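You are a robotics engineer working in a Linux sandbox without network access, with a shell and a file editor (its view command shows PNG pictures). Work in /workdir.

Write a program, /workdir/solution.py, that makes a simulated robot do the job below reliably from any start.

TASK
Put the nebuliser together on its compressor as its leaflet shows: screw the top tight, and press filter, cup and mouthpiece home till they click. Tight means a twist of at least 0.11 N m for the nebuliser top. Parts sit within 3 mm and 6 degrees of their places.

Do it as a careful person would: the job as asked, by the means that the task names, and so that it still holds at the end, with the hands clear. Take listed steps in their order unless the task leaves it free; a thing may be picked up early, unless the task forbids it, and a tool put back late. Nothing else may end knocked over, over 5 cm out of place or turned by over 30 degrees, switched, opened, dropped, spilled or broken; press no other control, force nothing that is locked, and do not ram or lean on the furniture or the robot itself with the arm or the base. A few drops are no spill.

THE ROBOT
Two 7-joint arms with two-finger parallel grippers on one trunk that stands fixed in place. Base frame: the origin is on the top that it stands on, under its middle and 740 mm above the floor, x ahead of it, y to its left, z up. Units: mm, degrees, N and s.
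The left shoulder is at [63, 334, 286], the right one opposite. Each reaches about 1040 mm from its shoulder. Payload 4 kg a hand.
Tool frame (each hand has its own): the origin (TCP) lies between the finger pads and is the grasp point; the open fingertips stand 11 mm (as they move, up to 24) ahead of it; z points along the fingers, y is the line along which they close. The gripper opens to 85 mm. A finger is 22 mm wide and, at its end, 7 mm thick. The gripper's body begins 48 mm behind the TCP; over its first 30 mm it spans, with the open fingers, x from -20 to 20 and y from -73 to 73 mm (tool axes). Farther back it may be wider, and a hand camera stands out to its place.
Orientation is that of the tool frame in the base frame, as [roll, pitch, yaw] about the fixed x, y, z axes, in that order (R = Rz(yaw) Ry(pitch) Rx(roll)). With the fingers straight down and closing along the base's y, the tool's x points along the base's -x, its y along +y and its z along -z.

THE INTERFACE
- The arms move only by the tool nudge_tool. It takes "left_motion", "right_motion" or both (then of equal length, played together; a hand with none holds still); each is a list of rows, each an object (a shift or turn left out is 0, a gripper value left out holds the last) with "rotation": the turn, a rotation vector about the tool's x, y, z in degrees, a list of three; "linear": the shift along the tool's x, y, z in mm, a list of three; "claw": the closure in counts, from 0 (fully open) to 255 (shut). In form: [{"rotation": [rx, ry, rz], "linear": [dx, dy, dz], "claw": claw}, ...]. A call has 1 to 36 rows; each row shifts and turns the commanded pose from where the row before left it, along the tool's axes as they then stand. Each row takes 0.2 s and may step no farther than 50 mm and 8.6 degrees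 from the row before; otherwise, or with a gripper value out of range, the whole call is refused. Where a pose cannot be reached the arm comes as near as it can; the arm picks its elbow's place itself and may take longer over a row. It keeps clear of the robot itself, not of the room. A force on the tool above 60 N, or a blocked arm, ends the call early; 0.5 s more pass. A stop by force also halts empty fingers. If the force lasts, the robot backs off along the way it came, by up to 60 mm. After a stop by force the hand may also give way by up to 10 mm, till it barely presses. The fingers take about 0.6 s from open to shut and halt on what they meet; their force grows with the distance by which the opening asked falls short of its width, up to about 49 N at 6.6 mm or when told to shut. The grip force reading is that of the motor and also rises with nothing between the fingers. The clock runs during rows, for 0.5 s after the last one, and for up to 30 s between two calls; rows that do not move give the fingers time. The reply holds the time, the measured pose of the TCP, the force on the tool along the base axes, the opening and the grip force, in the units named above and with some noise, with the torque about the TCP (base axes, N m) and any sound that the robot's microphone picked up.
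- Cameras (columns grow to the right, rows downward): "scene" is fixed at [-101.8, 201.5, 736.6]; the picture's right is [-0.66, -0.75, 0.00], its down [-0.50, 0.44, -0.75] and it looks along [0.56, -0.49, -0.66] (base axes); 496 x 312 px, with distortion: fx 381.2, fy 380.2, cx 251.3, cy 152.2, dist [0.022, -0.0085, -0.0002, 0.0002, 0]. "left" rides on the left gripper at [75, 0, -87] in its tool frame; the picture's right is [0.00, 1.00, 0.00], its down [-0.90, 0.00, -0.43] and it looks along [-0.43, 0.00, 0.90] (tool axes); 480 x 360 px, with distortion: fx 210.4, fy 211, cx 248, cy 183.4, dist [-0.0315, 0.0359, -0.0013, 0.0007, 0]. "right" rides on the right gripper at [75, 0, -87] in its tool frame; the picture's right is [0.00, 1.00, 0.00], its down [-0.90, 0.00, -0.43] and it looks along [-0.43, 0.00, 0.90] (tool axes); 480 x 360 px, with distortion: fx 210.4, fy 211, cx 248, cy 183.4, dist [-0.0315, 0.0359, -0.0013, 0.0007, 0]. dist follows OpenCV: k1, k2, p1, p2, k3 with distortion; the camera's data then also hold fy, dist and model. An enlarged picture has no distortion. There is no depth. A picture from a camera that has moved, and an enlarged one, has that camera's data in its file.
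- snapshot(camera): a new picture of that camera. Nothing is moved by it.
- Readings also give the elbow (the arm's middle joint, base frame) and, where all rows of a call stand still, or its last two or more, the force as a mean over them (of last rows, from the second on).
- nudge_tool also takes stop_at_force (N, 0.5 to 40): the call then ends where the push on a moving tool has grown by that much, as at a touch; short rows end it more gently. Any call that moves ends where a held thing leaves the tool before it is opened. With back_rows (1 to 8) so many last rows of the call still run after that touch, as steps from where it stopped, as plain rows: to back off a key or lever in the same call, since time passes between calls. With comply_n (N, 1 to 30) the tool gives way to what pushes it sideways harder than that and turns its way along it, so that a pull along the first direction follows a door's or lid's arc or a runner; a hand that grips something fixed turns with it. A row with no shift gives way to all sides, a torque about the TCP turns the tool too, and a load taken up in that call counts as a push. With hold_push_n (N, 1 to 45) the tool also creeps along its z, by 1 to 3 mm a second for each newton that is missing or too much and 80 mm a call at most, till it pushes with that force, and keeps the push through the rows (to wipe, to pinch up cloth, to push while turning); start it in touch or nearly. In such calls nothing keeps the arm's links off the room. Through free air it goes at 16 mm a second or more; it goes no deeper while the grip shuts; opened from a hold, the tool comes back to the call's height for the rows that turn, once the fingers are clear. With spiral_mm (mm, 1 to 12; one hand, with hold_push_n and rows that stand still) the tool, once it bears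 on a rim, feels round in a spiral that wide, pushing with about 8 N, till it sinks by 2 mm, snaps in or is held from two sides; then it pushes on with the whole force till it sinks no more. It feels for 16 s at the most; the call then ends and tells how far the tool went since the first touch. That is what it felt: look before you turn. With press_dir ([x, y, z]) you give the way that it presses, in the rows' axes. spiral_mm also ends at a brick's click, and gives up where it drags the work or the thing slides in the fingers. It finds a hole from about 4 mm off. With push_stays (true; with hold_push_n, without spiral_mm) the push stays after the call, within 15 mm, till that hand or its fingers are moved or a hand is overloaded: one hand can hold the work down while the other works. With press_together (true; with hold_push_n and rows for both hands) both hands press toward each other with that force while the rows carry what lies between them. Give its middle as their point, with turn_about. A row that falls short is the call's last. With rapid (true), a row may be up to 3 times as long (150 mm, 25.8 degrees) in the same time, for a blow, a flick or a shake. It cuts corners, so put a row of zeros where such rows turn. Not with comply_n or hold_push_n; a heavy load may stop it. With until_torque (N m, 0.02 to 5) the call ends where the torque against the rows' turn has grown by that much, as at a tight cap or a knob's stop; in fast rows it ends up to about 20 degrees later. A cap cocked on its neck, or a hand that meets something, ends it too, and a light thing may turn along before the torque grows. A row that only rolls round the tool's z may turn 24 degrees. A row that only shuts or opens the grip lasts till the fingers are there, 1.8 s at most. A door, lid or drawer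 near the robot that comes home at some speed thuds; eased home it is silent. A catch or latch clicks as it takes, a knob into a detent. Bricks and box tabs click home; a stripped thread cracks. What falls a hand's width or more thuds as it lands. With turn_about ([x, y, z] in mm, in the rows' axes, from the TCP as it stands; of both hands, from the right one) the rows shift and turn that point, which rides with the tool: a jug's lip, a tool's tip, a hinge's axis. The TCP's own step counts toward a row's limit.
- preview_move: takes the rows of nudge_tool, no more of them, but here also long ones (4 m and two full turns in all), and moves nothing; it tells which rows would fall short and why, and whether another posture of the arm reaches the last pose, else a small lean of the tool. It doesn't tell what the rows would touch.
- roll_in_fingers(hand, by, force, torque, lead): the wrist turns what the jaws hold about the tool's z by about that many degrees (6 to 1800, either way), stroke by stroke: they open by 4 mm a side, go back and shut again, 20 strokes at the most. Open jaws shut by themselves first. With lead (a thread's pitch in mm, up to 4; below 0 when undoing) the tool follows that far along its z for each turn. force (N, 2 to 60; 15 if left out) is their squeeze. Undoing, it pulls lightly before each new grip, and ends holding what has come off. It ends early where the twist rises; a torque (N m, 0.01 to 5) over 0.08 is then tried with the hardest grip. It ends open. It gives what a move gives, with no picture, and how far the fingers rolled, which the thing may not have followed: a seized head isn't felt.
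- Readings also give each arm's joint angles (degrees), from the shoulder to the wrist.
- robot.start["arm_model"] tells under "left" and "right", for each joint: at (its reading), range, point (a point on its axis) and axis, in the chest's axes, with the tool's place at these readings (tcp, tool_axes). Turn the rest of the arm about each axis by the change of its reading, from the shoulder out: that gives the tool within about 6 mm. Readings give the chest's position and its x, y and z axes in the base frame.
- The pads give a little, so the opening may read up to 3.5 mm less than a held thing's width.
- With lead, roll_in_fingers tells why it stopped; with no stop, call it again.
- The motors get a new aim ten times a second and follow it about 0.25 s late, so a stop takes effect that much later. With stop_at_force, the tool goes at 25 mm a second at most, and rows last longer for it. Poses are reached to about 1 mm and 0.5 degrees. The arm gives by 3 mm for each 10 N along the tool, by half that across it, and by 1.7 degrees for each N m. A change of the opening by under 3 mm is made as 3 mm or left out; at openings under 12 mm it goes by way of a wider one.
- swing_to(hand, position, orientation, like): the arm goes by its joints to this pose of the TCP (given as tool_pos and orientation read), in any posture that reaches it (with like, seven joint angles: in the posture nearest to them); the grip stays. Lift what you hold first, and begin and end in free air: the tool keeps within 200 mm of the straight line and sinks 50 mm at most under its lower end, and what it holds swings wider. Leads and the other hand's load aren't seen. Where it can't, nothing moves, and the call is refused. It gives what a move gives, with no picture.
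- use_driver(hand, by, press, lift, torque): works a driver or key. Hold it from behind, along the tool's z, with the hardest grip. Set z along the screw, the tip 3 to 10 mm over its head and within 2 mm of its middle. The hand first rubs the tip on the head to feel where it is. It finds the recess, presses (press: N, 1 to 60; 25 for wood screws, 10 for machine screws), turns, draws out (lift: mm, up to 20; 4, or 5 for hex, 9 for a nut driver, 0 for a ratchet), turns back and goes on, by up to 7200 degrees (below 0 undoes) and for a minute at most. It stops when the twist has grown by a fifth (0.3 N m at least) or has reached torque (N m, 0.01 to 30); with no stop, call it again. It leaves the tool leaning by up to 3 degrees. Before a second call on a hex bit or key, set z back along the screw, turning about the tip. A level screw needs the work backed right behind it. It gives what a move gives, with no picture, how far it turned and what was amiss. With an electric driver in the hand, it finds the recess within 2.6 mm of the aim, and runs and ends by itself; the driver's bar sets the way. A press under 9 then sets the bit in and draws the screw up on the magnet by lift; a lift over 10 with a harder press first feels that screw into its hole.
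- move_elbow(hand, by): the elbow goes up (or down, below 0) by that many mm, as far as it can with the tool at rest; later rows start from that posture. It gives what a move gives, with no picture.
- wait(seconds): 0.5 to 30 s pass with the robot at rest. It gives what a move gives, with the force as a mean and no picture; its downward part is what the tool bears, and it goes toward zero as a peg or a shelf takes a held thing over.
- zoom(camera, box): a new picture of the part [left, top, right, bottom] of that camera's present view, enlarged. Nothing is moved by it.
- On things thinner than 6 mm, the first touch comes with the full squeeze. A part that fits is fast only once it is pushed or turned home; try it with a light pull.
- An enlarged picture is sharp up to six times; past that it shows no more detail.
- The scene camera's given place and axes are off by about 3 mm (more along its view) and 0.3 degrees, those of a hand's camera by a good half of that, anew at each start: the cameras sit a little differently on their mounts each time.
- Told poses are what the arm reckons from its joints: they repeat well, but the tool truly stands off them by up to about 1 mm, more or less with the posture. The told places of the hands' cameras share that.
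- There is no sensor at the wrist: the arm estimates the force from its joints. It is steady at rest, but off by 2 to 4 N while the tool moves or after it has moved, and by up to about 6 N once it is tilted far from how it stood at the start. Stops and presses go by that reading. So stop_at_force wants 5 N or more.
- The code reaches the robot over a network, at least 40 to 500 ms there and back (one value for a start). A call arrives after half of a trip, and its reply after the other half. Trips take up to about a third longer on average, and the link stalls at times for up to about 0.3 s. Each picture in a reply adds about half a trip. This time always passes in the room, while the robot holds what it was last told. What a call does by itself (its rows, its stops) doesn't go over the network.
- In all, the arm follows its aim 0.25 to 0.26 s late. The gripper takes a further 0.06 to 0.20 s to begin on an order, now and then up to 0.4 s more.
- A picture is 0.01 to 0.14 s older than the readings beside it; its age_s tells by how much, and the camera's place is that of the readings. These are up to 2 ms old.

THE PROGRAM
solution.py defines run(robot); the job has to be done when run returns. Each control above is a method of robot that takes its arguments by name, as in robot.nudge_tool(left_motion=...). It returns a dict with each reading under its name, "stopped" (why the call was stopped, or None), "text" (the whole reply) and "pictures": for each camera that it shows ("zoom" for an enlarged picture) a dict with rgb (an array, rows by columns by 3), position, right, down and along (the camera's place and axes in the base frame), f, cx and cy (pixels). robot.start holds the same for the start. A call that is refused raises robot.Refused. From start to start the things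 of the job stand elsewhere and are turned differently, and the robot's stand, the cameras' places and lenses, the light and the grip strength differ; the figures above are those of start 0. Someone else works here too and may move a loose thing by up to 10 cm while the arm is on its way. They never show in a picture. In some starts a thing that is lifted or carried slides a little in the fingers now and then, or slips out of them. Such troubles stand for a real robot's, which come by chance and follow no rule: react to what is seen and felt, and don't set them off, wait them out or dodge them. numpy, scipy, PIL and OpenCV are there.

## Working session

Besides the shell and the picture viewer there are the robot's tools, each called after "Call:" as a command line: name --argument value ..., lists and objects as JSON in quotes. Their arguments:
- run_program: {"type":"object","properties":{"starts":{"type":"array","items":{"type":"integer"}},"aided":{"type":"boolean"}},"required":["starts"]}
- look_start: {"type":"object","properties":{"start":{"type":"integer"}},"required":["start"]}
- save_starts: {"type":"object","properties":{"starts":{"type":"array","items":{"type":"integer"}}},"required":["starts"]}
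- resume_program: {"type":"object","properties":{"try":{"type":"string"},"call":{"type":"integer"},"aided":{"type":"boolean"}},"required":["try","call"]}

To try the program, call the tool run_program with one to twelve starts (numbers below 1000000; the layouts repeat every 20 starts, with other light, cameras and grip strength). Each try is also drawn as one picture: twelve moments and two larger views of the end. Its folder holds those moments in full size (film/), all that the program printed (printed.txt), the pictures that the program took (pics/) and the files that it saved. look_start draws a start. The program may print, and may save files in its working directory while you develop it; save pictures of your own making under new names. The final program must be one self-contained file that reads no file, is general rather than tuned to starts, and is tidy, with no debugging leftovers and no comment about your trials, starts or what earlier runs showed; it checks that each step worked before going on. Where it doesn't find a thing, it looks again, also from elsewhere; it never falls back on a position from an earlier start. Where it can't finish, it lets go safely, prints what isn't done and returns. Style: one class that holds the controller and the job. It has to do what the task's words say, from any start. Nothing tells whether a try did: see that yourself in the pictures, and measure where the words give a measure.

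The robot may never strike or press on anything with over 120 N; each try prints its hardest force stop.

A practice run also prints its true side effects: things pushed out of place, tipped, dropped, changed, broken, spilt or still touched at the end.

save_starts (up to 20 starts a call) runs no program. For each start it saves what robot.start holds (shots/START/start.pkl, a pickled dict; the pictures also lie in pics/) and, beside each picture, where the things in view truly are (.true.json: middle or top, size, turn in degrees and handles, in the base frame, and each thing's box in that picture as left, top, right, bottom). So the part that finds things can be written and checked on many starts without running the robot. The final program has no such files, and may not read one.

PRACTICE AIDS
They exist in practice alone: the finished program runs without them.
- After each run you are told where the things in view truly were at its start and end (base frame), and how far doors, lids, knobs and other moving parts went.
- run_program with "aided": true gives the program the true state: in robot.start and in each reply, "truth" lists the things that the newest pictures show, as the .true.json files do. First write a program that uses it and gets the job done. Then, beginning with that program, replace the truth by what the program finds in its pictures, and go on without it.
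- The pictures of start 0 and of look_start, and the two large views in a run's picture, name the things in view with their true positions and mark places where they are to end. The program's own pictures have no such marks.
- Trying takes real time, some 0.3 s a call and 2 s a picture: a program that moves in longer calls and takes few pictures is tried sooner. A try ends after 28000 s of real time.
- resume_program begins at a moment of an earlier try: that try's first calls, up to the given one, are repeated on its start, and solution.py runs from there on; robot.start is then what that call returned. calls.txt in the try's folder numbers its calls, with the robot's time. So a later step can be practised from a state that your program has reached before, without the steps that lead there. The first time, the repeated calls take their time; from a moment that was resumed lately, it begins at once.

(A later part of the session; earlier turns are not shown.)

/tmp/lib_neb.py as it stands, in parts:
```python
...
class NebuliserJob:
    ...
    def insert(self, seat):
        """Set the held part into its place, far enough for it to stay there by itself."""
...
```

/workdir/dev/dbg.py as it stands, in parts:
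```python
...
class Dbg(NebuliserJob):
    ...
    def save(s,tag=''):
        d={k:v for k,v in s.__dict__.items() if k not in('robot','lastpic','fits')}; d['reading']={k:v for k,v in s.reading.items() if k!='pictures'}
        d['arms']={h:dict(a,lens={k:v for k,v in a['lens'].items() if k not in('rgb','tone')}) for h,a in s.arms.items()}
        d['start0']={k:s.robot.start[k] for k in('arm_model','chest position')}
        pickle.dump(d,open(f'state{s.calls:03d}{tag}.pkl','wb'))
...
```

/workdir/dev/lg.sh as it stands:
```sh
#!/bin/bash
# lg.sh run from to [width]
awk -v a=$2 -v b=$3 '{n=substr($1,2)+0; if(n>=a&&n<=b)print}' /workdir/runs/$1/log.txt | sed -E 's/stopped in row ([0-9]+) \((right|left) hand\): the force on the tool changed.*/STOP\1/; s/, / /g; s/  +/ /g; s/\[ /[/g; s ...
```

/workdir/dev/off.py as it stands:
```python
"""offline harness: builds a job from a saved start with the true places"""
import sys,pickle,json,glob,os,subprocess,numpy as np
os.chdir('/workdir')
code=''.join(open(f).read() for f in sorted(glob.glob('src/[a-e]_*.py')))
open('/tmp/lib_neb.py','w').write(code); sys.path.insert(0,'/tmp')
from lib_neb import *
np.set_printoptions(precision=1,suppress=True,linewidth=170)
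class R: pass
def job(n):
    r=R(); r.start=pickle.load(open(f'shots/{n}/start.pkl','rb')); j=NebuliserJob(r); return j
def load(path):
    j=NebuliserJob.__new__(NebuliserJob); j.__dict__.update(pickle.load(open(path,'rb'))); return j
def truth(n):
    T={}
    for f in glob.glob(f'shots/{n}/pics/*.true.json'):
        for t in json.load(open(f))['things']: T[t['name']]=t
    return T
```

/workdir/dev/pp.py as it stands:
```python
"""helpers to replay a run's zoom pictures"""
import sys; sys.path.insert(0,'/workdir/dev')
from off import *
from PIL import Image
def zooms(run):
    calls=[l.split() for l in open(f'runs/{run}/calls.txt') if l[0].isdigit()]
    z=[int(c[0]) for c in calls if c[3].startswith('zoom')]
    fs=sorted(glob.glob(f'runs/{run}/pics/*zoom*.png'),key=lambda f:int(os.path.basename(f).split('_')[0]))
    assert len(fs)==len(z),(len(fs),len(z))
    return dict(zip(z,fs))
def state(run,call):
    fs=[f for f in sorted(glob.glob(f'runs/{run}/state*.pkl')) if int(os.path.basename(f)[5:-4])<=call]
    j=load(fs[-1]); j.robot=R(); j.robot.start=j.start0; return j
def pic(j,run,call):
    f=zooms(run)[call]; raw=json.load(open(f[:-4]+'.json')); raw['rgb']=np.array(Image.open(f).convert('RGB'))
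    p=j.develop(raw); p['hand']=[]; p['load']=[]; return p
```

Call:
run_program --starts '[72,47,61,62,63,64,65,66,68,69,70,77]' --aided true

```text
start 72: the program ran to its end; ended at 509 s after 365 calls; force stops 0; side effects: none; picture: runs/032_start72/film.png
truly, at the start (base frame, mm): nebuliser compressor middle [256.0, -78.0, 46.0], turned 4.0 degrees; green baffle middle [263.0, 33.0, 28.0], turned 56.0 degrees; yellow air filter middle [106.0, -176.0, 11.0], turned -85.0 degrees; medicine cup middle [169.0, -243.0, 19.0], turned -13.0 degrees; nebuliser top middle [106.0, -111.0, 23.0], turned -132.0 degrees; white mouthpiece middle [338.0, -252.0, 13.0], turned 170.0 degrees; nebuliser leaflet middle [520.0, -140.0, 133.0], turned -86.0 degrees; yellow pot lid middle [300.0, 107.0, 6.0], turned -65.0 degrees; teal pot lid middle [369.0, 183.0, 6.0], turned -54.0 degrees
truly, at the end (base frame, mm): nebuliser compressor middle [256.0, -78.0, 46.0], turned 4.0 degrees; green baffle middle [221.0, -88.0, 126.0], turned 45.0 degrees; yellow air filter middle [301.0, -91.0, 89.0], turned -111.0 degrees; medicine cup middle [221.0, -88.0, 107.0], turned 4.0 degrees; nebuliser top middle [221.0, -88.0, 147.0], turned 37.0 degrees; white mouthpiece middle [222.0, -102.0, 169.0], turned 3.0 degrees; nebuliser leaflet middle [520.0, -140.0, 133.0], turned -86.0 degrees; carousel leaflet middle [527.0, 380.0, 133.0], turned -90.0 degrees; carousel base middle [258.0, 340.0, 41.0], turned -90.0 degrees; red pot lid middle [298.0, 182.0, 6.0], turned -76.0 degrees; teal pot lid middle [369.0, 183.0, 6.0], turned -54.0 degrees; yellow pot lid middle [300.0, 107.0, 6.0], turned -65.0 degrees
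(cup) (cup) (mou) The nebuliser is put together.

start 47: the program ran to its end; ended at 1038 s after 702 calls; force stops 0; side effects: none; picture: runs/032_start47/film.png
truly, at the start (base frame, mm): nebuliser compressor middle [294.0, -161.0, 46.0], turned 162.0 degrees; green baffle middle [236.0, -38.0, 28.0], turned -80.0 degrees; yellow air filter middle [308.0, -280.0, 11.0], turned -26.0 degrees; medicine cup middle [141.0, -180.0, 19.0], turned 46.0 degrees; nebuliser top middle [191.0, -413.0, 23.0], turned -40.0 degrees; white mouthpiece middle [283.0, -355.0, 13.0], turned 148.0 degrees; nebuliser leaflet middle [535.0, -151.0, 133.0], turned -85.0 degrees; yellow pot lid middle [350.0, 57.0, 6.0], turned -65.0 degrees; teal pot lid middle [419.0, 133.0, 6.0], turned -54.0 degrees; red pot lid middle [348.0, 132.0, 6.0], turned -76.0 degrees; blue pot lid middle [273.0, 58.0, 6.0], turned -87.0 degrees; purple pot lid middle [272.0, 131.0, 6.0], turned -98.0 degrees
truly, at the end (base frame, mm): nebuliser compressor middle [294.0, -161.0, 46.0], turned 161.0 degrees; yellow air filter middle [258.0, -131.0, 89.0], turned -152.0 degrees; medicine cup middle [331.0, -165.0, 107.0], turned 161.0 degrees; nebuliser top middle [331.0, -165.0, 147.0], turned 175.0 degrees; white mouthpiece middle [335.0, -152.0, 169.0], turned 161.0 degrees; nebuliser leaflet middle [535.0, -151.0, 133.0], turned -85.0 degrees; carousel leaflet middle [577.0, 330.0, 133.0], turned -90.0 degrees; carousel base middle [308.0, 290.0, 41.0], turned -90.0 degrees; yellow pot lid middle [350.0, 57.0, 6.0], turned -65.0 degrees; blue pot lid middle [273.0, 58.0, 6.0], turned -87.0 degrees
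[53] Setback: the filter has slipped out of the hand.
(fil) (fil) (fil) [157] Setback: the filter didn't go into its place.
(fil) [203] Setback: the filter didn't go into its place.
(fil) (fil) (cup) (cup) (top) [495] Setback: the top didn't go into its place.
[504] Setback: the top doesn't lie as it was seen.
(mou) (mou) The nebuliser is put together.

start 61: the program ran to its end; ended at 534 s after 396 calls; force stops 0; side effects: none; picture: runs/032_start61/film.png
truly, at the start (base frame, mm): nebuliser compressor middle [356.0, -196.0, 46.0], turned 30.0 degrees; green baffle middle [203.0, -327.0, 28.0], turned 86.0 degrees; yellow air filter middle [424.0, -373.0, 11.0], turned -34.0 degrees; medicine cup middle [149.0, -76.0, 19.0], turned -90.0 degrees; nebuliser top middle [183.0, -186.0, 23.0], turned 21.0 degrees; white mouthpiece middle [223.0, -110.0, 13.0], turned 88.0 degrees; nebuliser leaflet middle [612.0, -285.0, 133.0], turned -91.0 degrees; yellow pot lid middle [400.0, 7.0, 6.0], turned -65.0 degrees; teal pot lid middle [469.0, 83.0, 6.0], turned -54.0 degrees; red pot lid middle [398.0, 82.0, 6.0], turned -76.0 degrees; blue pot lid middle [323.0, 8.0, 6.0], turned -87.0 degrees; purple pot lid middle [322.0, 81.0, 6.0], turned -98.0 degrees; orange pot lid middle [254.0, 9.0, 6.0], turned -109.0 degrees; green pot lid middle [256.0, 80.0, 6.0], turned -120.0 degrees; carousel leaflet middle [627.0, 280.0, 133.0], turned -90.0 degrees
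truly, at the end (base frame, mm): nebuliser compressor middle [357.0, -196.0, 46.0], turned 29.0 degrees; yellow air filter middle [403.0, -189.0, 89.0], turned -5.0 degrees; medicine cup middle [329.0, -221.0, 107.0], turned -91.0 degrees; nebuliser top middle [329.0, -221.0, 147.0], turned -160.0 degrees; white mouthpiece middle [336.0, -233.0, 169.0], turned 29.0 degrees; nebuliser leaflet middle [612.0, -285.0, 133.0], turned -91.0 degrees; yellow pot lid middle [400.0, 7.0, 6.0], turned -65.0 degrees; blue pot lid middle [323.0, 8.0, 6.0], turned -87.0 degrees; orange pot lid middle [254.0, 9.0, 6.0], turned -109.0 degrees; carousel base middle [358.0, 240.0, 41.0], turned -90.0 degrees; red pot lid middle [398.0, 82.0, 6.0], turned -76.0 degrees; teal pot lid middle [469.0, 83.0, 6.0], turned -54.0 degrees; purple pot lid middle [322.0, 81.0, 6.0], turned -98.0 degrees; carousel leaflet middle [627.0, 280.0, 133.0], turned -90.0 degrees; green pot lid middle [256.0, 80.0, 6.0], turned -120.0 degrees; grey locking disc middle [318.0, 580.0, 9.0], turned -90.0 degrees
[78] Setback: the cup doesn't lie as it was seen.
(cup) (cup) (mou) The nebuliser is put together.

start 62: the program ran to its end; ended at 501 s after 382 calls; force stops 0; side effects: none; picture: runs/032_start62/film.png
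truly, at the start (base frame, mm): nebuliser compressor middle [360.0, -162.0, 46.0], turned 139.0 degrees; green baffle middle [293.0, -12.0, 28.0], turned -161.0 degrees; yellow air filter middle [254.0, -370.0, 11.0], turned 117.0 degrees; medicine cup middle [195.0, -113.0, 19.0], turned -146.0 degrees; nebuliser top middle [210.0, -250.0, 23.0], turned 50.0 degrees; white mouthpiece middle [353.0, -379.0, 13.0], turned 137.0 degrees; nebuliser leaflet middle [577.0, -210.0, 133.0], turned -90.0 degrees; yellow pot lid middle [350.0, 57.0, 6.0], turned -65.0 degrees; teal pot lid middle [419.0, 133.0, 6.0], turned -54.0 degrees; blue pot lid middle [273.0, 58.0, 6.0], turned -87.0 degrees; red pot lid middle [348.0, 132.0, 6.0], turned -76.0 degrees; purple pot lid middle [272.0, 131.0, 6.0], turned -98.0 degrees
truly, at the end (base frame, mm): nebuliser compressor middle [360.0, -162.0, 46.0], turned 138.0 degrees; green baffle middle [392.0, -180.0, 126.0], turned 157.0 degrees; yellow air filter middle [338.0, -121.0, 89.0], turned 165.0 degrees; medicine cup middle [392.0, -180.0, 107.0], turned 18.0 degrees; nebuliser top middle [392.0, -180.0, 147.0], turned -97.0 degrees; white mouthpiece middle [402.0, -170.0, 169.0], turned 138.0 degrees; nebuliser leaflet middle [577.0, -210.0, 133.0], turned -90.0 degrees; carousel leaflet middle [577.0, 330.0, 133.0], turned -90.0 degrees; carousel base middle [308.0, 290.0, 41.0], turned -90.0 degrees; yellow pot lid middle [350.0, 57.0, 6.0], turned -65.0 degrees; blue pot lid middle [273.0, 58.0, 6.0], turned -87.0 degrees
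(cup) (cup) (mou) The nebuliser is put together.

start 63: the program ran to its end; ended at 745 s after 559 calls; force stops 0; side effects: none; picture: runs/032_start63/film.png
truly, at the start (base frame, mm): nebuliser compressor middle [361.0, -233.0, 46.0], turned 122.0 degrees; green baffle middle [225.0, -65.0, 28.0], turned -120.0 degrees; yellow air filter middle [288.0, -394.0, 11.0], turned 111.0 degrees; medicine cup middle [298.0, -83.0, 19.0], turned -51.0 degrees; nebuliser top middle [149.0, -84.0, 23.0], turned -113.0 degrees; white mouthpiece middle [206.0, -319.0, 13.0], turned -20.0 degrees; nebuliser leaflet middle [584.0, -163.0, 133.0], turned -93.0 degrees; yellow pot lid middle [400.0, 57.0, 6.0], turned -65.0 degrees; blue pot lid middle [323.0, 58.0, 6.0], turned -87.0 degrees; teal pot lid middle [469.0, 133.0, 6.0], turned -54.0 degrees; red pot lid middle [398.0, 132.0, 6.0], turned -76.0 degrees; orange pot lid middle [254.0, 59.0, 6.0], turned -109.0 degrees; purple pot lid middle [322.0, 131.0, 6.0], turned -98.0 degrees
truly, at the end (base frame, mm): nebuliser compressor middle [362.0, -232.0, 46.0], turned 120.0 degrees; yellow air filter middle [354.0, -186.0, 89.0], turned 130.0 degrees; medicine cup middle [386.0, -259.0, 107.0], turned 119.0 degrees; nebuliser top middle [386.0, -259.0, 147.0], turned 36.0 degrees; white mouthpiece middle [398.0, -252.0, 169.0], turned 120.0 degrees; nebuliser leaflet middle [584.0, -163.0, 133.0], turned -93.0 degrees; carousel base middle [358.0, 290.0, 41.0], turned -90.0 degrees; yellow pot lid middle [400.0, 57.0, 6.0], turned -65.0 degrees; blue pot lid middle [323.0, 58.0, 6.0], turned -87.0 degrees; orange pot lid middle [254.0, 59.0, 6.0], turned -109.0 degrees; carousel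 leaflet middle [627.0, 330.0, 133.0], turned -90.0 degrees
(cup) (mou) (mou) (mou) [406] Setback: the mouthpiece has slipped out of the hand.
(mou) [448] Setback: the mouthpiece has slipped out of the hand.
[459] Setback: the mouthpiece is no longer where it was.
(mou) (mou) The nebuliser is put together.

start 64: the program ran to its end; ended at 740 s after 531 calls; force stops 0; side effects: none; picture: runs/032_start64/film.png
truly, at the start (base frame, mm): nebuliser compressor middle [407.0, -98.0, 46.0], turned 154.0 degrees; green baffle middle [268.0, -40.0, 28.0], turned -52.0 degrees; yellow air filter middle [249.0, -110.0, 11.0], turned 12.0 degrees; medicine cup middle [309.0, -267.0, 19.0], turned -87.0 degrees; nebuliser top middle [444.0, -234.0, 23.0], turned 125.0 degrees; white mouthpiece middle [191.0, -69.0, 13.0], turned 106.0 degrees; nebuliser leaflet middle [629.0, -146.0, 133.0], turned -91.0 degrees; yellow pot lid middle [400.0, 107.0, 6.0], turned -65.0 degrees; blue pot lid middle [323.0, 108.0, 6.0], turned -87.0 degrees; teal pot lid middle [469.0, 183.0, 6.0], turned -54.0 degrees; red pot lid middle [398.0, 182.0, 6.0], turned -76.0 degrees; purple pot lid middle [322.0, 181.0, 6.0], turned -98.0 degrees; orange pot lid middle [254.0, 109.0, 6.0], turned -109.0 degrees
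truly, at the end (base frame, mm): nebuliser compressor middle [407.0, -98.0, 46.0], turned 154.0 degrees; green baffle middle [443.0, -108.0, 126.0], turned -63.0 degrees; yellow air filter middle [375.0, -64.0, 89.0], turned 22.0 degrees; medicine cup middle [443.0, -107.0, 107.0], turned 33.0 degrees; nebuliser top middle [443.0, -107.0, 147.0], turned -81.0 degrees; white mouthpiece middle [449.0, -95.0, 169.0], turned 154.0 degrees; nebuliser leaflet middle [629.0, -146.0, 133.0], turned -91.0 degrees; carousel base middle [358.0, 340.0, 41.0], turned -90.0 degrees; carousel leaflet middle [627.0, 380.0, 133.0], turned -90.0 degrees; yellow pot lid middle [400.0, 107.0, 6.0], turned -65.0 degrees; purple pot lid middle [322.0, 181.0, 6.0], turned -98.0 degrees; red pot lid middle [398.0, 182.0, 6.0], turned -76.0 degrees; blue pot lid middle [323.0, 108.0, 6.0], turned -87.0 degrees; green pot lid middle [256.0, 180.0, 6.0], turned -120.0 degrees
(cup) [93] Setback: the cup has slipped out of the hand.
(cup) [116] Setback: the cup has slipped out of the hand.
(cup) [168] Setback: the cup has slipped out of the hand.
(cup) (mou) [415] Setback: the mouthpiece has slipped out of the hand.
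[435] Setback: the mouthpiece has slipped out of the hand.
(mou) [479] Setback: the mouthpiece has slipped out of the hand.
The nebuliser is put together.

start 65: the program ran to its end; ended at 536 s after 405 calls; force stops 0; side effects: none; picture: runs/032_start65/film.png
truly, at the start (base frame, mm): nebuliser compressor middle [323.0, -256.0, 46.0], turned -89.0 degrees; green baffle middle [179.0, -305.0, 28.0], turned 127.0 degrees; yellow air filter middle [188.0, -135.0, 11.0], turned -19.0 degrees; medicine cup middle [199.0, -32.0, 19.0], turned -124.0 degrees; nebuliser top middle [310.0, -92.0, 23.0], turned 74.0 degrees; white mouthpiece middle [203.0, -384.0, 13.0], turned -118.0 degrees; nebuliser leaflet middle [549.0, -226.0, 133.0], turned -90.0 degrees; yellow pot lid middle [350.0, 57.0, 6.0], turned -65.0 degrees; teal pot lid middle [419.0, 133.0, 6.0], turned -54.0 degrees; red pot lid middle [348.0, 132.0, 6.0], turned -76.0 degrees; blue pot lid middle [273.0, 58.0, 6.0], turned -87.0 degrees; purple pot lid middle [272.0, 131.0, 6.0], turned -98.0 degrees
truly, at the end (base frame, mm): nebuliser compressor middle [322.0, -256.0, 46.0], turned -90.0 degrees; yellow air filter middle [305.0, -300.0, 89.0], turned -96.0 degrees; medicine cup middle [314.0, -220.0, 107.0], turned 149.0 degrees; nebuliser top middle [314.0, -220.0, 147.0], turned 180.0 degrees; white mouthpiece middle [300.0, -220.0, 169.0], turned -90.0 degrees; nebuliser leaflet middle [549.0, -226.0, 133.0], turned -90.0 degrees; yellow pot lid middle [350.0, 57.0, 6.0], turned -65.0 degrees; blue pot lid middle [273.0, 58.0, 6.0], turned -87.0 degrees
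(cup) (hands changed)
(mou) (mou) The nebuliser is put together.

start 66: the program ran to its end; ended at 568 s after 392 calls; force stops 0; side effects: none; picture: runs/032_start66/film.png
truly, at the start (base frame, mm): nebuliser compressor middle [305.0, -91.0, 46.0], turned -9.0 degrees; green baffle middle [203.0, -252.0, 28.0], turned -132.0 degrees; yellow air filter middle [382.0, -258.0, 11.0], turned 121.0 degrees; medicine cup middle [244.0, -393.0, 19.0], turned 40.0 degrees; nebuliser top middle [167.0, -387.0, 23.0], turned 112.0 degrees; white mouthpiece middle [298.0, -215.0, 13.0], turned 100.0 degrees; nebuliser leaflet middle [537.0, -141.0, 133.0], turned -90.0 degrees; teal pot lid middle [419.0, 133.0, 6.0], turned -54.0 degrees; yellow pot lid middle [350.0, 57.0, 6.0], turned -65.0 degrees; red pot lid middle [348.0, 132.0, 6.0], turned -76.0 degrees; blue pot lid middle [273.0, 58.0, 6.0], turned -87.0 degrees; carousel leaflet middle [577.0, 330.0, 133.0], turned -90.0 degrees; purple pot lid middle [272.0, 131.0, 6.0], turned -98.0 degrees; orange pot lid middle [204.0, 59.0, 6.0], turned -109.0 degrees
truly, at the end (base frame, mm): nebuliser compressor middle [304.0, -93.0, 46.0], turned -14.0 degrees; yellow air filter middle [343.0, -119.0, 89.0], turned 153.0 degrees; medicine cup middle [268.0, -92.0, 107.0], turned 106.0 degrees; nebuliser top middle [268.0, -92.0, 147.0], turned 8.0 degrees; white mouthpiece middle [264.0, -105.0, 169.0], turned -14.0 degrees; nebuliser leaflet middle [537.0, -141.0, 133.0], turned -90.0 degrees; carousel leaflet middle [577.0, 330.0, 133.0], turned -90.0 degrees; carousel base middle [308.0, 290.0, 41.0], turned -90.0 degrees; yellow pot lid middle [350.0, 57.0, 6.0], turned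 -65.0 degrees; blue pot lid middle [273.0, 58.0, 6.0], turned -87.0 degrees
[45] Setback: the filter is no longer where it was.
(cup) (mou) (mou) The nebuliser is put together.

start 68: the program ran to its end; ended at 1457 s after 884 calls; force stops 0; side effects: none; picture: runs/032_start68/film.png
truly, at the start (base frame, mm): nebuliser compressor middle [413.0, -72.0, 46.0], turned 111.0 degrees; green baffle middle [192.0, 3.0, 28.0], turned 91.0 degrees; yellow air filter middle [290.0, -77.0, 11.0], turned 82.0 degrees; medicine cup middle [243.0, -206.0, 19.0], turned -61.0 degrees; nebuliser top middle [364.0, -302.0, 23.0], turned 52.0 degrees; white mouthpiece middle [138.0, -78.0, 13.0], turned 167.0 degrees; nebuliser leaflet middle [623.0, -189.0, 133.0], turned -90.0 degrees; yellow pot lid middle [400.0, 107.0, 6.0], turned -65.0 degrees; teal pot lid middle [469.0, 183.0, 6.0], turned -54.0 degrees; red pot lid middle [398.0, 182.0, 6.0], turned -76.0 degrees; blue pot lid middle [323.0, 108.0, 6.0], turned -87.0 degrees; purple pot lid middle [322.0, 181.0, 6.0], turned -98.0 degrees; orange pot lid middle [254.0, 109.0, 6.0], turned -109.0 degrees
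truly, at the end (base frame, mm): nebuliser compressor middle [413.0, -73.0, 46.0], turned 110.0 degrees; yellow air filter middle [412.0, -26.0, 89.0], turned -31.0 degrees; medicine cup middle [433.0, -104.0, 107.0], turned 170.0 degrees; nebuliser top middle [433.0, -104.0, 147.0], turned -93.0 degrees; white mouthpiece middle [446.0, -99.0, 169.0], turned 111.0 degrees; nebuliser leaflet middle [623.0, -189.0, 133.0], turned -90.0 degrees; carousel base middle [358.0, 340.0, 41.0], turned -90.0 degrees; carousel leaflet middle [627.0, 380.0, 133.0], turned -90.0 degrees; yellow pot lid middle [400.0, 107.0, 6.0], turned -65.0 degrees; purple pot lid middle [322.0, 181.0, 6.0], turned -98.0 degrees; red pot lid middle [398.0, 182.0, 6.0], turned -76.0 degrees; blue pot lid middle [323.0, 108.0, 6.0], turned -87.0 degrees; green pot lid middle [256.0, 180.0, 6.0], turned -120.0 degrees
[44] Setback: the filter has slipped out of the hand.
[61] Setback: the filter is no longer where it was.
[78] Setback: the filter is no longer where it was.
[93] Setback: the filter is no longer where it was.
[112] Setback: the filter is no longer where it was.
(fil) [156] Setback: the filter is no longer where it was.
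(fil) (cup) [283] Setback: the cup has slipped out of the hand.
(hands changed)
(hands changed)
(hands changed)
(hands changed)
(hands changed)
(hands changed)
(hands changed)
(hands changed)
(hands changed)
(hands changed)
(hands changed)
(hands changed)
(cup) (cup) (mou) (mou) The nebuliser is put together.

start 69: the program ran to its end; ended at 495 s after 374 calls; force stops 0; side effects: none; picture: runs/032_start69/film.png
truly, at the start (base frame, mm): nebuliser compressor middle [374.0, -94.0, 46.0], turned -80.0 degrees; green baffle middle [364.0, -287.0, 28.0], turned 105.0 degrees; yellow air filter middle [266.0, -217.0, 11.0], turned -167.0 degrees; medicine cup middle [173.0, -354.0, 19.0], turned -12.0 degrees; nebuliser top middle [166.0, -289.0, 23.0], turned 100.0 degrees; white mouthpiece middle [203.0, -141.0, 13.0], turned 89.0 degrees; nebuliser leaflet middle [571.0, -211.0, 133.0], turned -92.0 degrees; yellow pot lid middle [350.0, 57.0, 6.0], turned -65.0 degrees; teal pot lid middle [419.0, 133.0, 6.0], turned -54.0 degrees; blue pot lid middle [273.0, 58.0, 6.0], turned -87.0 degrees; red pot lid middle [348.0, 132.0, 6.0], turned -76.0 degrees
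truly, at the end (base frame, mm): nebuliser compressor middle [372.0, -95.0, 46.0], turned -83.0 degrees; green baffle middle [359.0, -60.0, 126.0], turned 127.0 degrees; yellow air filter middle [361.0, -140.0, 89.0], turned -145.0 degrees; medicine cup middle [360.0, -60.0, 107.0], turned -24.0 degrees; nebuliser top middle [360.0, -60.0, 147.0], turned -58.0 degrees; white mouthpiece middle [346.0, -62.0, 169.0], turned -83.0 degrees; nebuliser leaflet middle [571.0, -211.0, 133.0], turned -92.0 degrees; carousel leaflet middle [577.0, 330.0, 133.0], turned -90.0 degrees; carousel base middle [308.0, 290.0, 41.0], turned -90.0 degrees; yellow pot lid middle [350.0, 57.0, 6.0], turned -65.0 degrees; blue pot lid middle [273.0, 58.0, 6.0], turned -87.0 degrees
(cup) (cup) (mou) The nebuliser is put together.

start 70: the program ran to its end; ended at 502 s after 374 calls; force stops 0; side effects: none; picture: runs/032_start70/film.png
truly, at the start (base frame, mm): nebuliser compressor middle [438.0, -154.0, 46.0], turned -90.0 degrees; green baffle middle [301.0, -23.0, 28.0], turned 91.0 degrees; yellow air filter middle [409.0, -319.0, 11.0], turned 71.0 degrees; medicine cup middle [292.0, -222.0, 19.0], turned -33.0 degrees; nebuliser top middle [240.0, -348.0, 23.0], turned 9.0 degrees; white mouthpiece middle [247.0, -117.0, 13.0], turned -126.0 degrees; yellow pot lid middle [400.0, 57.0, 6.0], turned -65.0 degrees; teal pot lid middle [469.0, 133.0, 6.0], turned -54.0 degrees; blue pot lid middle [323.0, 58.0, 6.0], turned -87.0 degrees; red pot lid middle [398.0, 132.0, 6.0], turned -76.0 degrees; nebuliser leaflet middle [621.0, -233.0, 133.0], turned -89.0 degrees; purple pot lid middle [322.0, 131.0, 6.0], turned -98.0 degrees; orange pot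 lid middle [254.0, 59.0, 6.0], turned -109.0 degrees; green pot lid middle [256.0, 130.0, 6.0], turned -120.0 degrees
truly, at the end (base frame, mm): nebuliser compressor middle [438.0, -154.0, 46.0], turned -90.0 degrees; green baffle middle [430.0, -118.0, 126.0], turned 76.0 degrees; yellow air filter middle [422.0, -198.0, 89.0], turned 42.0 degrees; medicine cup middle [430.0, -118.0, 107.0], turned -30.0 degrees; nebuliser top middle [430.0, -118.0, 147.0], turned -140.0 degrees; white mouthpiece middle [416.0, -118.0, 169.0], turned -90.0 degrees; nebuliser leaflet middle [621.0, -233.0, 133.0], turned -89.0 degrees; carousel base middle [358.0, 290.0, 41.0], turned -90.0 degrees; yellow pot lid middle [400.0, 57.0, 6.0], turned -65.0 degrees; blue pot lid middle [323.0, 58.0, 6.0], turned -87.0 degrees; orange pot lid middle [254.0, 59.0, 6.0], turned -109.0 degrees; carousel leaflet middle [627.0, 330.0, 133.0], turned -90.0 degrees
(cup) (cup) (mou) The nebuliser is put together.

start 77: the program ran to its end; ended at 737 s after 469 calls; force stops 0; side effects: none; picture: runs/032_start77/film.png
truly, at the start (base frame, mm): nebuliser compressor middle [340.0, -98.0, 46.0], turned -92.0 degrees; green baffle middle [192.0, 8.0, 28.0], turned 51.0 degrees; yellow air filter middle [187.0, -91.0, 11.0], turned -3.0 degrees; medicine cup middle [212.0, -255.0, 19.0], turned 32.0 degrees; nebuliser top middle [236.0, -336.0, 23.0], turned -29.0 degrees; white mouthpiece middle [63.0, -230.0, 13.0], turned 156.0 degrees; nebuliser leaflet middle [523.0, -165.0, 133.0], turned -88.0 degrees; yellow pot lid middle [300.0, 107.0, 6.0], turned -65.0 degrees; teal pot lid middle [369.0, 183.0, 6.0], turned -54.0 degrees; blue pot lid middle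 [223.0, 108.0, 6.0], turned -87.0 degrees; red pot lid middle [298.0, 182.0, 6.0], turned -76.0 degrees
truly, at the end (base frame, mm): nebuliser compressor middle [340.0, -98.0, 46.0], turned -93.0 degrees; yellow air filter middle [321.0, -141.0, 89.0], turned -21.0 degrees; medicine cup middle [334.0, -62.0, 107.0], turned -33.0 degrees; nebuliser top middle [334.0, -62.0, 147.0], turned -172.0 degrees; white mouthpiece middle [320.0, -61.0, 169.0], turned -93.0 degrees; nebuliser leaflet middle [523.0, -165.0, 133.0], turned -88.0 degrees; carousel leaflet middle [527.0, 380.0, 133.0], turned -90.0 degrees; carousel base middle [258.0, 340.0, 41.0], turned -90.0 degrees; red pot lid middle [298.0, 182.0, 6.0], turned -76.0 degrees; teal pot lid middle [369.0, 183.0, 6.0], turned -54.0 degrees; yellow pot lid middle [300.0, 107.0, 6.0], turned -65.0 degrees
(cup) (cup) [144] Setback: the cup has slipped out of the hand.
(cup) (cup) (mou) The nebuliser is put together.
```

```bash
cd /workdir && dev/lg.sh 032_start47 53 262 135 | grep -E "!!|-> |ID filter q0.[6-9]|(hold|LOST) filt|spir"; echo; dev/lg.sh 032_start47 470 497 165 | grep -v "conf comp"
```

```text
[53] !! the filter has slipped out of the hand
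[63] ID filter q0.77 [284.4 -175.2 91. ] tilt 0
[63] -> lean 0 w 27 cpu 1.3 [35. 16. -0. 134. 0. 30. -5.]
[67] ID filter q0.74 [283.2 -173.8 91. ] tilt 0
[75] FIT hold filt q0.82 [0.2 0.1 0.4] [-15.8 31.3 -0.6] err [2.8 2.6 1. ] tilt 35/180
[75] -> [360. -40. 0.] tilt 0 cpu 3.9
[80] FIT hold filt q0.75 [-0. 0. 0.] [0. -0. 0.] err [0.1 -0.9 2.5] tilt 0/145
[85] ID filter q0.80 [360.2 -38.4 13. ] tilt 0
[94] -> lean 0 w 27 cpu 2.3 [43. 39. -0. 112. 0. 30. 2.]
[97] FIT LOST filt q0.66 [0.3 5. -0. ] [-0. 0. 0.] err [1.4 3.6 -0.5] tilt 0/180
[98] ID filter q0.73 [363.3 -37.4 13. ] tilt 0
[106] FIT hold filt q0.82 [-0.8 0.4 0.7] [-25.3 24.2 0.3] err [1.3 3.1 0.9] tilt 35/180
[106] -> [360. -40. 0.] tilt 0 cpu 0.6
[109] FIT hold filt q0.78 [-0. 0.3 -0.3] [0. -0. -0.] err [-0.2 -1.1 2.1] tilt 0/145
[114] ID filter q0.81 [361. -45.4 13. ] tilt 0
[123] -> lean 0 w 27 cpu 1.7 [43. 38. -0. 113. 0. 29. 2.]
[127] ID filter q0.73 [364.3 -44.6 13. ] tilt 0
[135] FIT hold filt q0.75 [-0.9 -0.5 -1.9] [-0.1 0.1 0. ] err [1.2 2.8 -1.8] tilt 0/180
[139] FIT hold filt q0.76 [0.4 0.1 -0.3] [-0.4 0.4 0. ] err [1.8 2.7 -1.9] tilt 0/180
[142] FIT hold filt q0.69 [-0.3 -0. -0.1] [-0.1 0.2 -0. ] err [2.1 3. -2. ] tilt 0/179
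[145] FIT hold filt q0.70 [-0.4 -0.3 -0.2] [-0.1 0.1 -0. ] err [1.4 2.5 -2.9] tilt 0/180
[146] nudge hold spir pres [253.7 -132.0 117.0] [180.0 -1.1 42.9] F [0.7 -1.9 9.2] Tz -0.07 w 26.8 48.5 ['the right tool went since the
[148] FIT hold filt q0.65 [-0.1 -0.1 0. ] [-0. 0. -0.] err [2.1 2.3 -4. ] tilt 0/180
[149] -> [360. -40. 0.] tilt 0 cpu 1.8
[152] FIT hold filt q0.73 [-0.4 -0.1 0.5] [-0.2 0.2 -0. ] err [1.8 1.9 -2.8] tilt 0/180
[157] ID filter q0.73 [361.2 -39.2 13. ] tilt 0
[157] !! the filter didn't go into its place
[170] ID filter q0.76 [357.4 -41.9 13. ] tilt 0
[170] -> lean 0 w 27 cpu 2.5 [44. 38. -0. 113. 0. 29. 1.]
[174] ID filter q0.75 [360.6 -38.6 13. ] tilt 0
[182] FIT hold filt q0.73 [-2.3 0.1 -1.5] [-0.1 0.1 0. ] err [1.6 3. -1.2] tilt 0/180
[185] FIT hold filt q0.75 [0.3 0.4 -0.7] [-0.3 0.3 0. ] err [2.1 2.3 -2.2] tilt 1/180
[188] FIT hold filt q0.69 [-0.1 -0.3 0.4] [-0.3 0.3 -0. ] err [1.9 3.1 -1.8] tilt 1/180
[191] FIT hold filt q0.70 [-0.1 -0.1 0. ] [-0. 0. -0.] err [1.8 3.1 -2.2] tilt 0/180
[192] nudge hold spir pres [257.7 -134.7 117.8] [-180.0 -1.2 42.3] F [0.8 0.7 8.6] Tz -0.08 w 26.8 49.8 ['the right tool went since the
[194] FIT hold filt q0.68 [-0. -0. 0.] [-0. 0. -0.] err [1.5 2. -2.5] tilt 0/180
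[195] -> [160. -20. 0.] tilt 0 cpu 1.8
[198] FIT hold filt q0.84 [0.2 -0.1 -0.4] [-14.8 13.6 0.2] err [-1.8 1.7 -3.2] tilt 20/180
[203] ID filter q0.92 [158.7 -15.6 13. ] tilt 0
[203] !! the filter didn't go into its place
[213] FIT LOST filt q0.52 [2.7 -4.1 0. ] [0. -0. -0.] err [2.5 -3.6 -0.5] tilt 0/180
[216] ID filter q0.71 [158.6 -15. 8. ] tilt 180
[216] -> lean 20 w 27 cpu 0.5 [56. 39. -0. 120. -29. 36. -31.]
[227] FIT hold filt q0.93 [-0.2 -0.2 -0.4] [-0.1 0.2 -0. ] err [-0.7 0.7 -0.2] tilt 180/180
[227] -> [366. -331. 16.] tilt 97 cpu 3.0
[234] FIT hold filt q0.93 [0.1 0.2 -0.1] [0. 0. -0.] err [0.3 1.4 -0.3] tilt 98/98
[239] ID filter q0.81 [360.6 -320.9 13.3] tilt 90
[250] -> lean 18 w 27 cpu 0.2 [17. 37. -0. 124. 24. 34. 84.]
[262] FIT hold filt q0.85 [-0.1 -0.2 -0.5] [-0.7 -0.2 0. ] err [0.4 0.3 -0.1] tilt 89/89
[262] -> [362. -323. 2.] tilt 15 cpu 0.3

[470] swing [294.7 -305.1 85.0] [179.4 30.2 -6.3] F [-0.3 0.9 0.9] Tz 0.03 w 43.5 45.9 
[471] swing [367.4 -155.4 266.3] [-179.9 -0.1 27.7] F [-0.7 1.4 -0.9] Tz -0.19 w 43.5 46.1 
[472] swing [366.8 -155.3 265.6] [179.9 10.1 27.5] F [-0.8 1.2 0.3] Tz -0.09 w 43.1 45.2 
[473] swing [333.9 -160.0 198.4] [179.9 19.9 27.5] F [0.2 0.5 0.9] Tz 0.06 w 43.1 44.6 
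[475] FIT hold top q0.66 [-1.4 -0.1 4.2] [-0.9 -1.2 -0. ] err [-6.5 -1.3 -7. ] tilt 2/2
[476] nudge stop [335.8 -161.1 163.7] [-179.7 21.7 27.5] F [1.2 1.4 0.4] Tz 0.03 w 43.1 45.0 
[478] FIT hold top q0.54 [0. 0. -0.1] [-0. 0. -0.] err [-6.5 -2.4 -6.6] tilt 0/1
[479] nudge stop [336.1 -160.9 158.8] [-179.7 21.7 27.5] F [0.6 0.2 1.6] Tz 0.04 w 43.1 44.9 ['STOP5
[481] FIT hold top q0.58 [-0. -0. 0.] [-0. -0. -0.] err [-6.2 -2.2 -6.4] tilt 0/1
[482] nudge hold spir pres [337.6 -160.0 159.1] [-179.8 22.0 28.2] F [-2.0 1.2 7.5] Tz -0.12 w 43.1 44.9 ['the right tool went since the first touch: [1.3 0.7 0.2]']
[484] FIT hold top q0.59 [0. 0. -0.1] [-0. -0. 0.] err [-6.7 -2.3 -6.2] tilt 0/0
[485] nudge [338.7 -160.6 191.1] [-179.6 21.6 27.2] F [0.0 -0.3 0.2] Tz -0.3 w 43.1 44.4 
[485] >> lay_down
[485] >> stopover
[485] -> [160. -40. 0.] tilt 0 cpu 3.1
[486] swing [388.4 -172.6 245.5] [-179.8 10.8 27.1] F [-1.1 1.3 -0.8] Tz -0.23 w 43.1 44.6 
[487] swing [388.4 -172.5 245.8] [179.9 0.0 27.1] F [0.8 0.9 0.1] Tz -0.16 w 43.1 44.8 
[488] swing [173.4 -20.0 84.9] [-179.8 11.0 48.0] F [0.5 0.7 0.9] Tz -0.11 w 43.1 44.5 
[489] swing [163.3 -35.0 58.3] [-179.8 21.8 60.2] F [1.1 0.7 0.4] Tz -0.08 w 43.1 44.6 
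[490] FIT hold top q0.59 [-0. -0. -0.] [-0. -0. -0.] err [-4.9 -5.8 -6. ] tilt 0/1
[491] nudge stop [163.2 -35.3 31.1] [-179.8 21.7 60.1] F [0.0 0.2 0.6] Tz 0.05 w 43.1 44.6 
[492] nudge stop [162.8 -35.2 24.8] [-179.8 21.7 60.0] F [-0.3 -0.1 1.4] Tz 0.04 w 43.1 44.5 ['STOP8
[493] nudge [162.8 -35.2 24.7] [-179.8 21.7 60.0] F [0.0 -0.2 0.8] Tz 0.03 w 56.4 0.0 
[494] nudge [176.3 -12.4 89.9] [-179.8 21.7 60.0] F [0.7 0.1 0.8] Tz -0.13 w 56.4 0.0 
[495] ID top q0.92 [165. -33. 18.] tilt 0
[495] !! the top didn't go into its place
[495] >> back_off
[496] nudge [176.2 -12.5 89.6] [-179.8 21.7 60.0] F [0.7 0.2 0.9] Tz -0.13 w 56.4 0.1 
[496] >> advance top
[496] >> survey
[497] swing [400.3 -200.0 320.4] [-179.9 0.0 0.2] F [-0.5 1.8 0.4] Tz -0.13 w 56.4 0.0 
```

```bash
cd /workdir && dev/lg.sh 032_start68 44 200 125 | grep -E "!!|-> |ID filter q0.[6-9]|(LOST) filt|spir"; echo; dev/lg.sh 032_start68 282 560 125 | grep -E "!!|-> |ID cup q0.[6-9]|MOVED" | head -14
```

```text
[44] !! the filter has slipped out of the hand
[53] ID filter q0.80 [297.8 -59.8 13. ] tilt 0
[53] -> lean 0 w 27 cpu 0.8 [49. 35. -0. 123. 0. 22. -34.]
[57] ID filter q0.71 [297.5 -56.5 13. ] tilt 0
[61] FIT LOST filt q0.38 [1.6 0.7 0. ] [-0. 0. 0.] err [5.3 1.6 -0.5] tilt 0/180
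[61] !! the filter is no longer where it was
[70] ID filter q0.84 [297.8 -59.9 13. ] tilt 0
[70] -> lean 0 w 27 cpu 0.9 [49. 35. -0. 123. 0. 22. -34.]
[74] ID filter q0.68 [297.6 -56.9 13. ] tilt 0
[78] FIT LOST filt q0.34 [1.5 1.2 0. ] [-0. -0. 0.] err [5.2 1.9 -0.5] tilt 0/180
[78] !! the filter is no longer where it was
[87] ID filter q0.82 [298.4 -59.9 13. ] tilt 0
[87] -> lean 0 w 27 cpu 0.8 [49. 35. -0. 123. 0. 22. -34.]
[91] ID filter q0.74 [297.3 -56.6 13. ] tilt 0
[93] FIT LOST filt q0.47 [0.9 0.1 -0. ] [-0. 0. 0.] err [3.2 0.5 -0.5] tilt 0/180
[93] !! the filter is no longer where it was
[104] ID filter q0.79 [294.5 -58.6 13. ] tilt 0
[104] -> lean 0 w 27 cpu 0.9 [49. 35. -0. 123. 0. 22. -34.]
[108] ID filter q0.70 [297.4 -56.9 13. ] tilt 0
[112] FIT LOST filt q0.39 [2.6 1.1 0. ] [-0. 0. 0.] err [5.7 1.7 -0.5] tilt 0/180
[112] !! the filter is no longer where it was
[120] ID filter q0.73 [294.8 -57.5 8. ] tilt 180
[120] -> lean 50 w 27 cpu 0.4 [83. 56. -0. 105. 43. 63. 17.]
[132] -> [294. -129. 12.] tilt 77 cpu 0.3
[141] ID filter q0.78 [301.7 -143.7 13.3] tilt 90
[150] -> lean 47 w 27 cpu 0.1 [-9. 50. -0. 133. -69. 46. -156.]
[156] FIT LOST filt q0.14 [6.9 -2.5 -0. ] [0. 0.4 -0. ] err [69.9 -88.1 -0.7] tilt 90/90
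[156] !! the filter is no longer where it was
[163] ID filter q0.77 [235.2 -56.6 13.3] tilt 90
[163] -> lean 18 w 27 cpu 0.2 [75. 33. -0. 137. 72. 18. 89.]
[176] -> [440. -343. 2.] tilt 15 cpu 0.6
[186] ID filter q0.83 [439.7 -343.3 13. ] tilt 0
[195] ID filter q0.82 [440.1 -344.9 13. ] tilt 0
[195] -> lean 0 w 27 cpu 3.0 [-2. 36. -0. 119. 0. 25. -28.]
[199] ID filter q0.81 [439.9 -342.8 13. ] tilt 0

[283] !! the cup has slipped out of the hand
[290] ID cup q0.94 [430.8 -181.5 19. ] tilt 90
[338] ID cup q0.91 [429.5 -183.5 19. ] tilt 90
[444] ID cup q0.86 [435.2 -181.4 19.4] tilt 90
[546] ID cup q0.79 [430.3 -184.4 18.8] tilt 90
[558] -> lean 20 w 58.0 cpu 0.1 [9. 44. -0. 105. -23. 45. 145.]
```

```bash
cd /workdir && python3 - <<'E'
import sys; sys.path.insert(0,'dev')
from pp import *
z=zooms('032_start68'); z2=zooms('032_start47')
fs=[z[53],z[57],z[195],z[199],z2[85],z2[98]]
ims=[Image.open(f).convert('RGB').crop((140,80,340,280)) for f in fs]
W=Image.new('RGB',(1200,200))
for i,im in enumerate(ims): W.paste(im,(200*i,0))
W.save('view/a.png')
E
```

```text
(no output)
```

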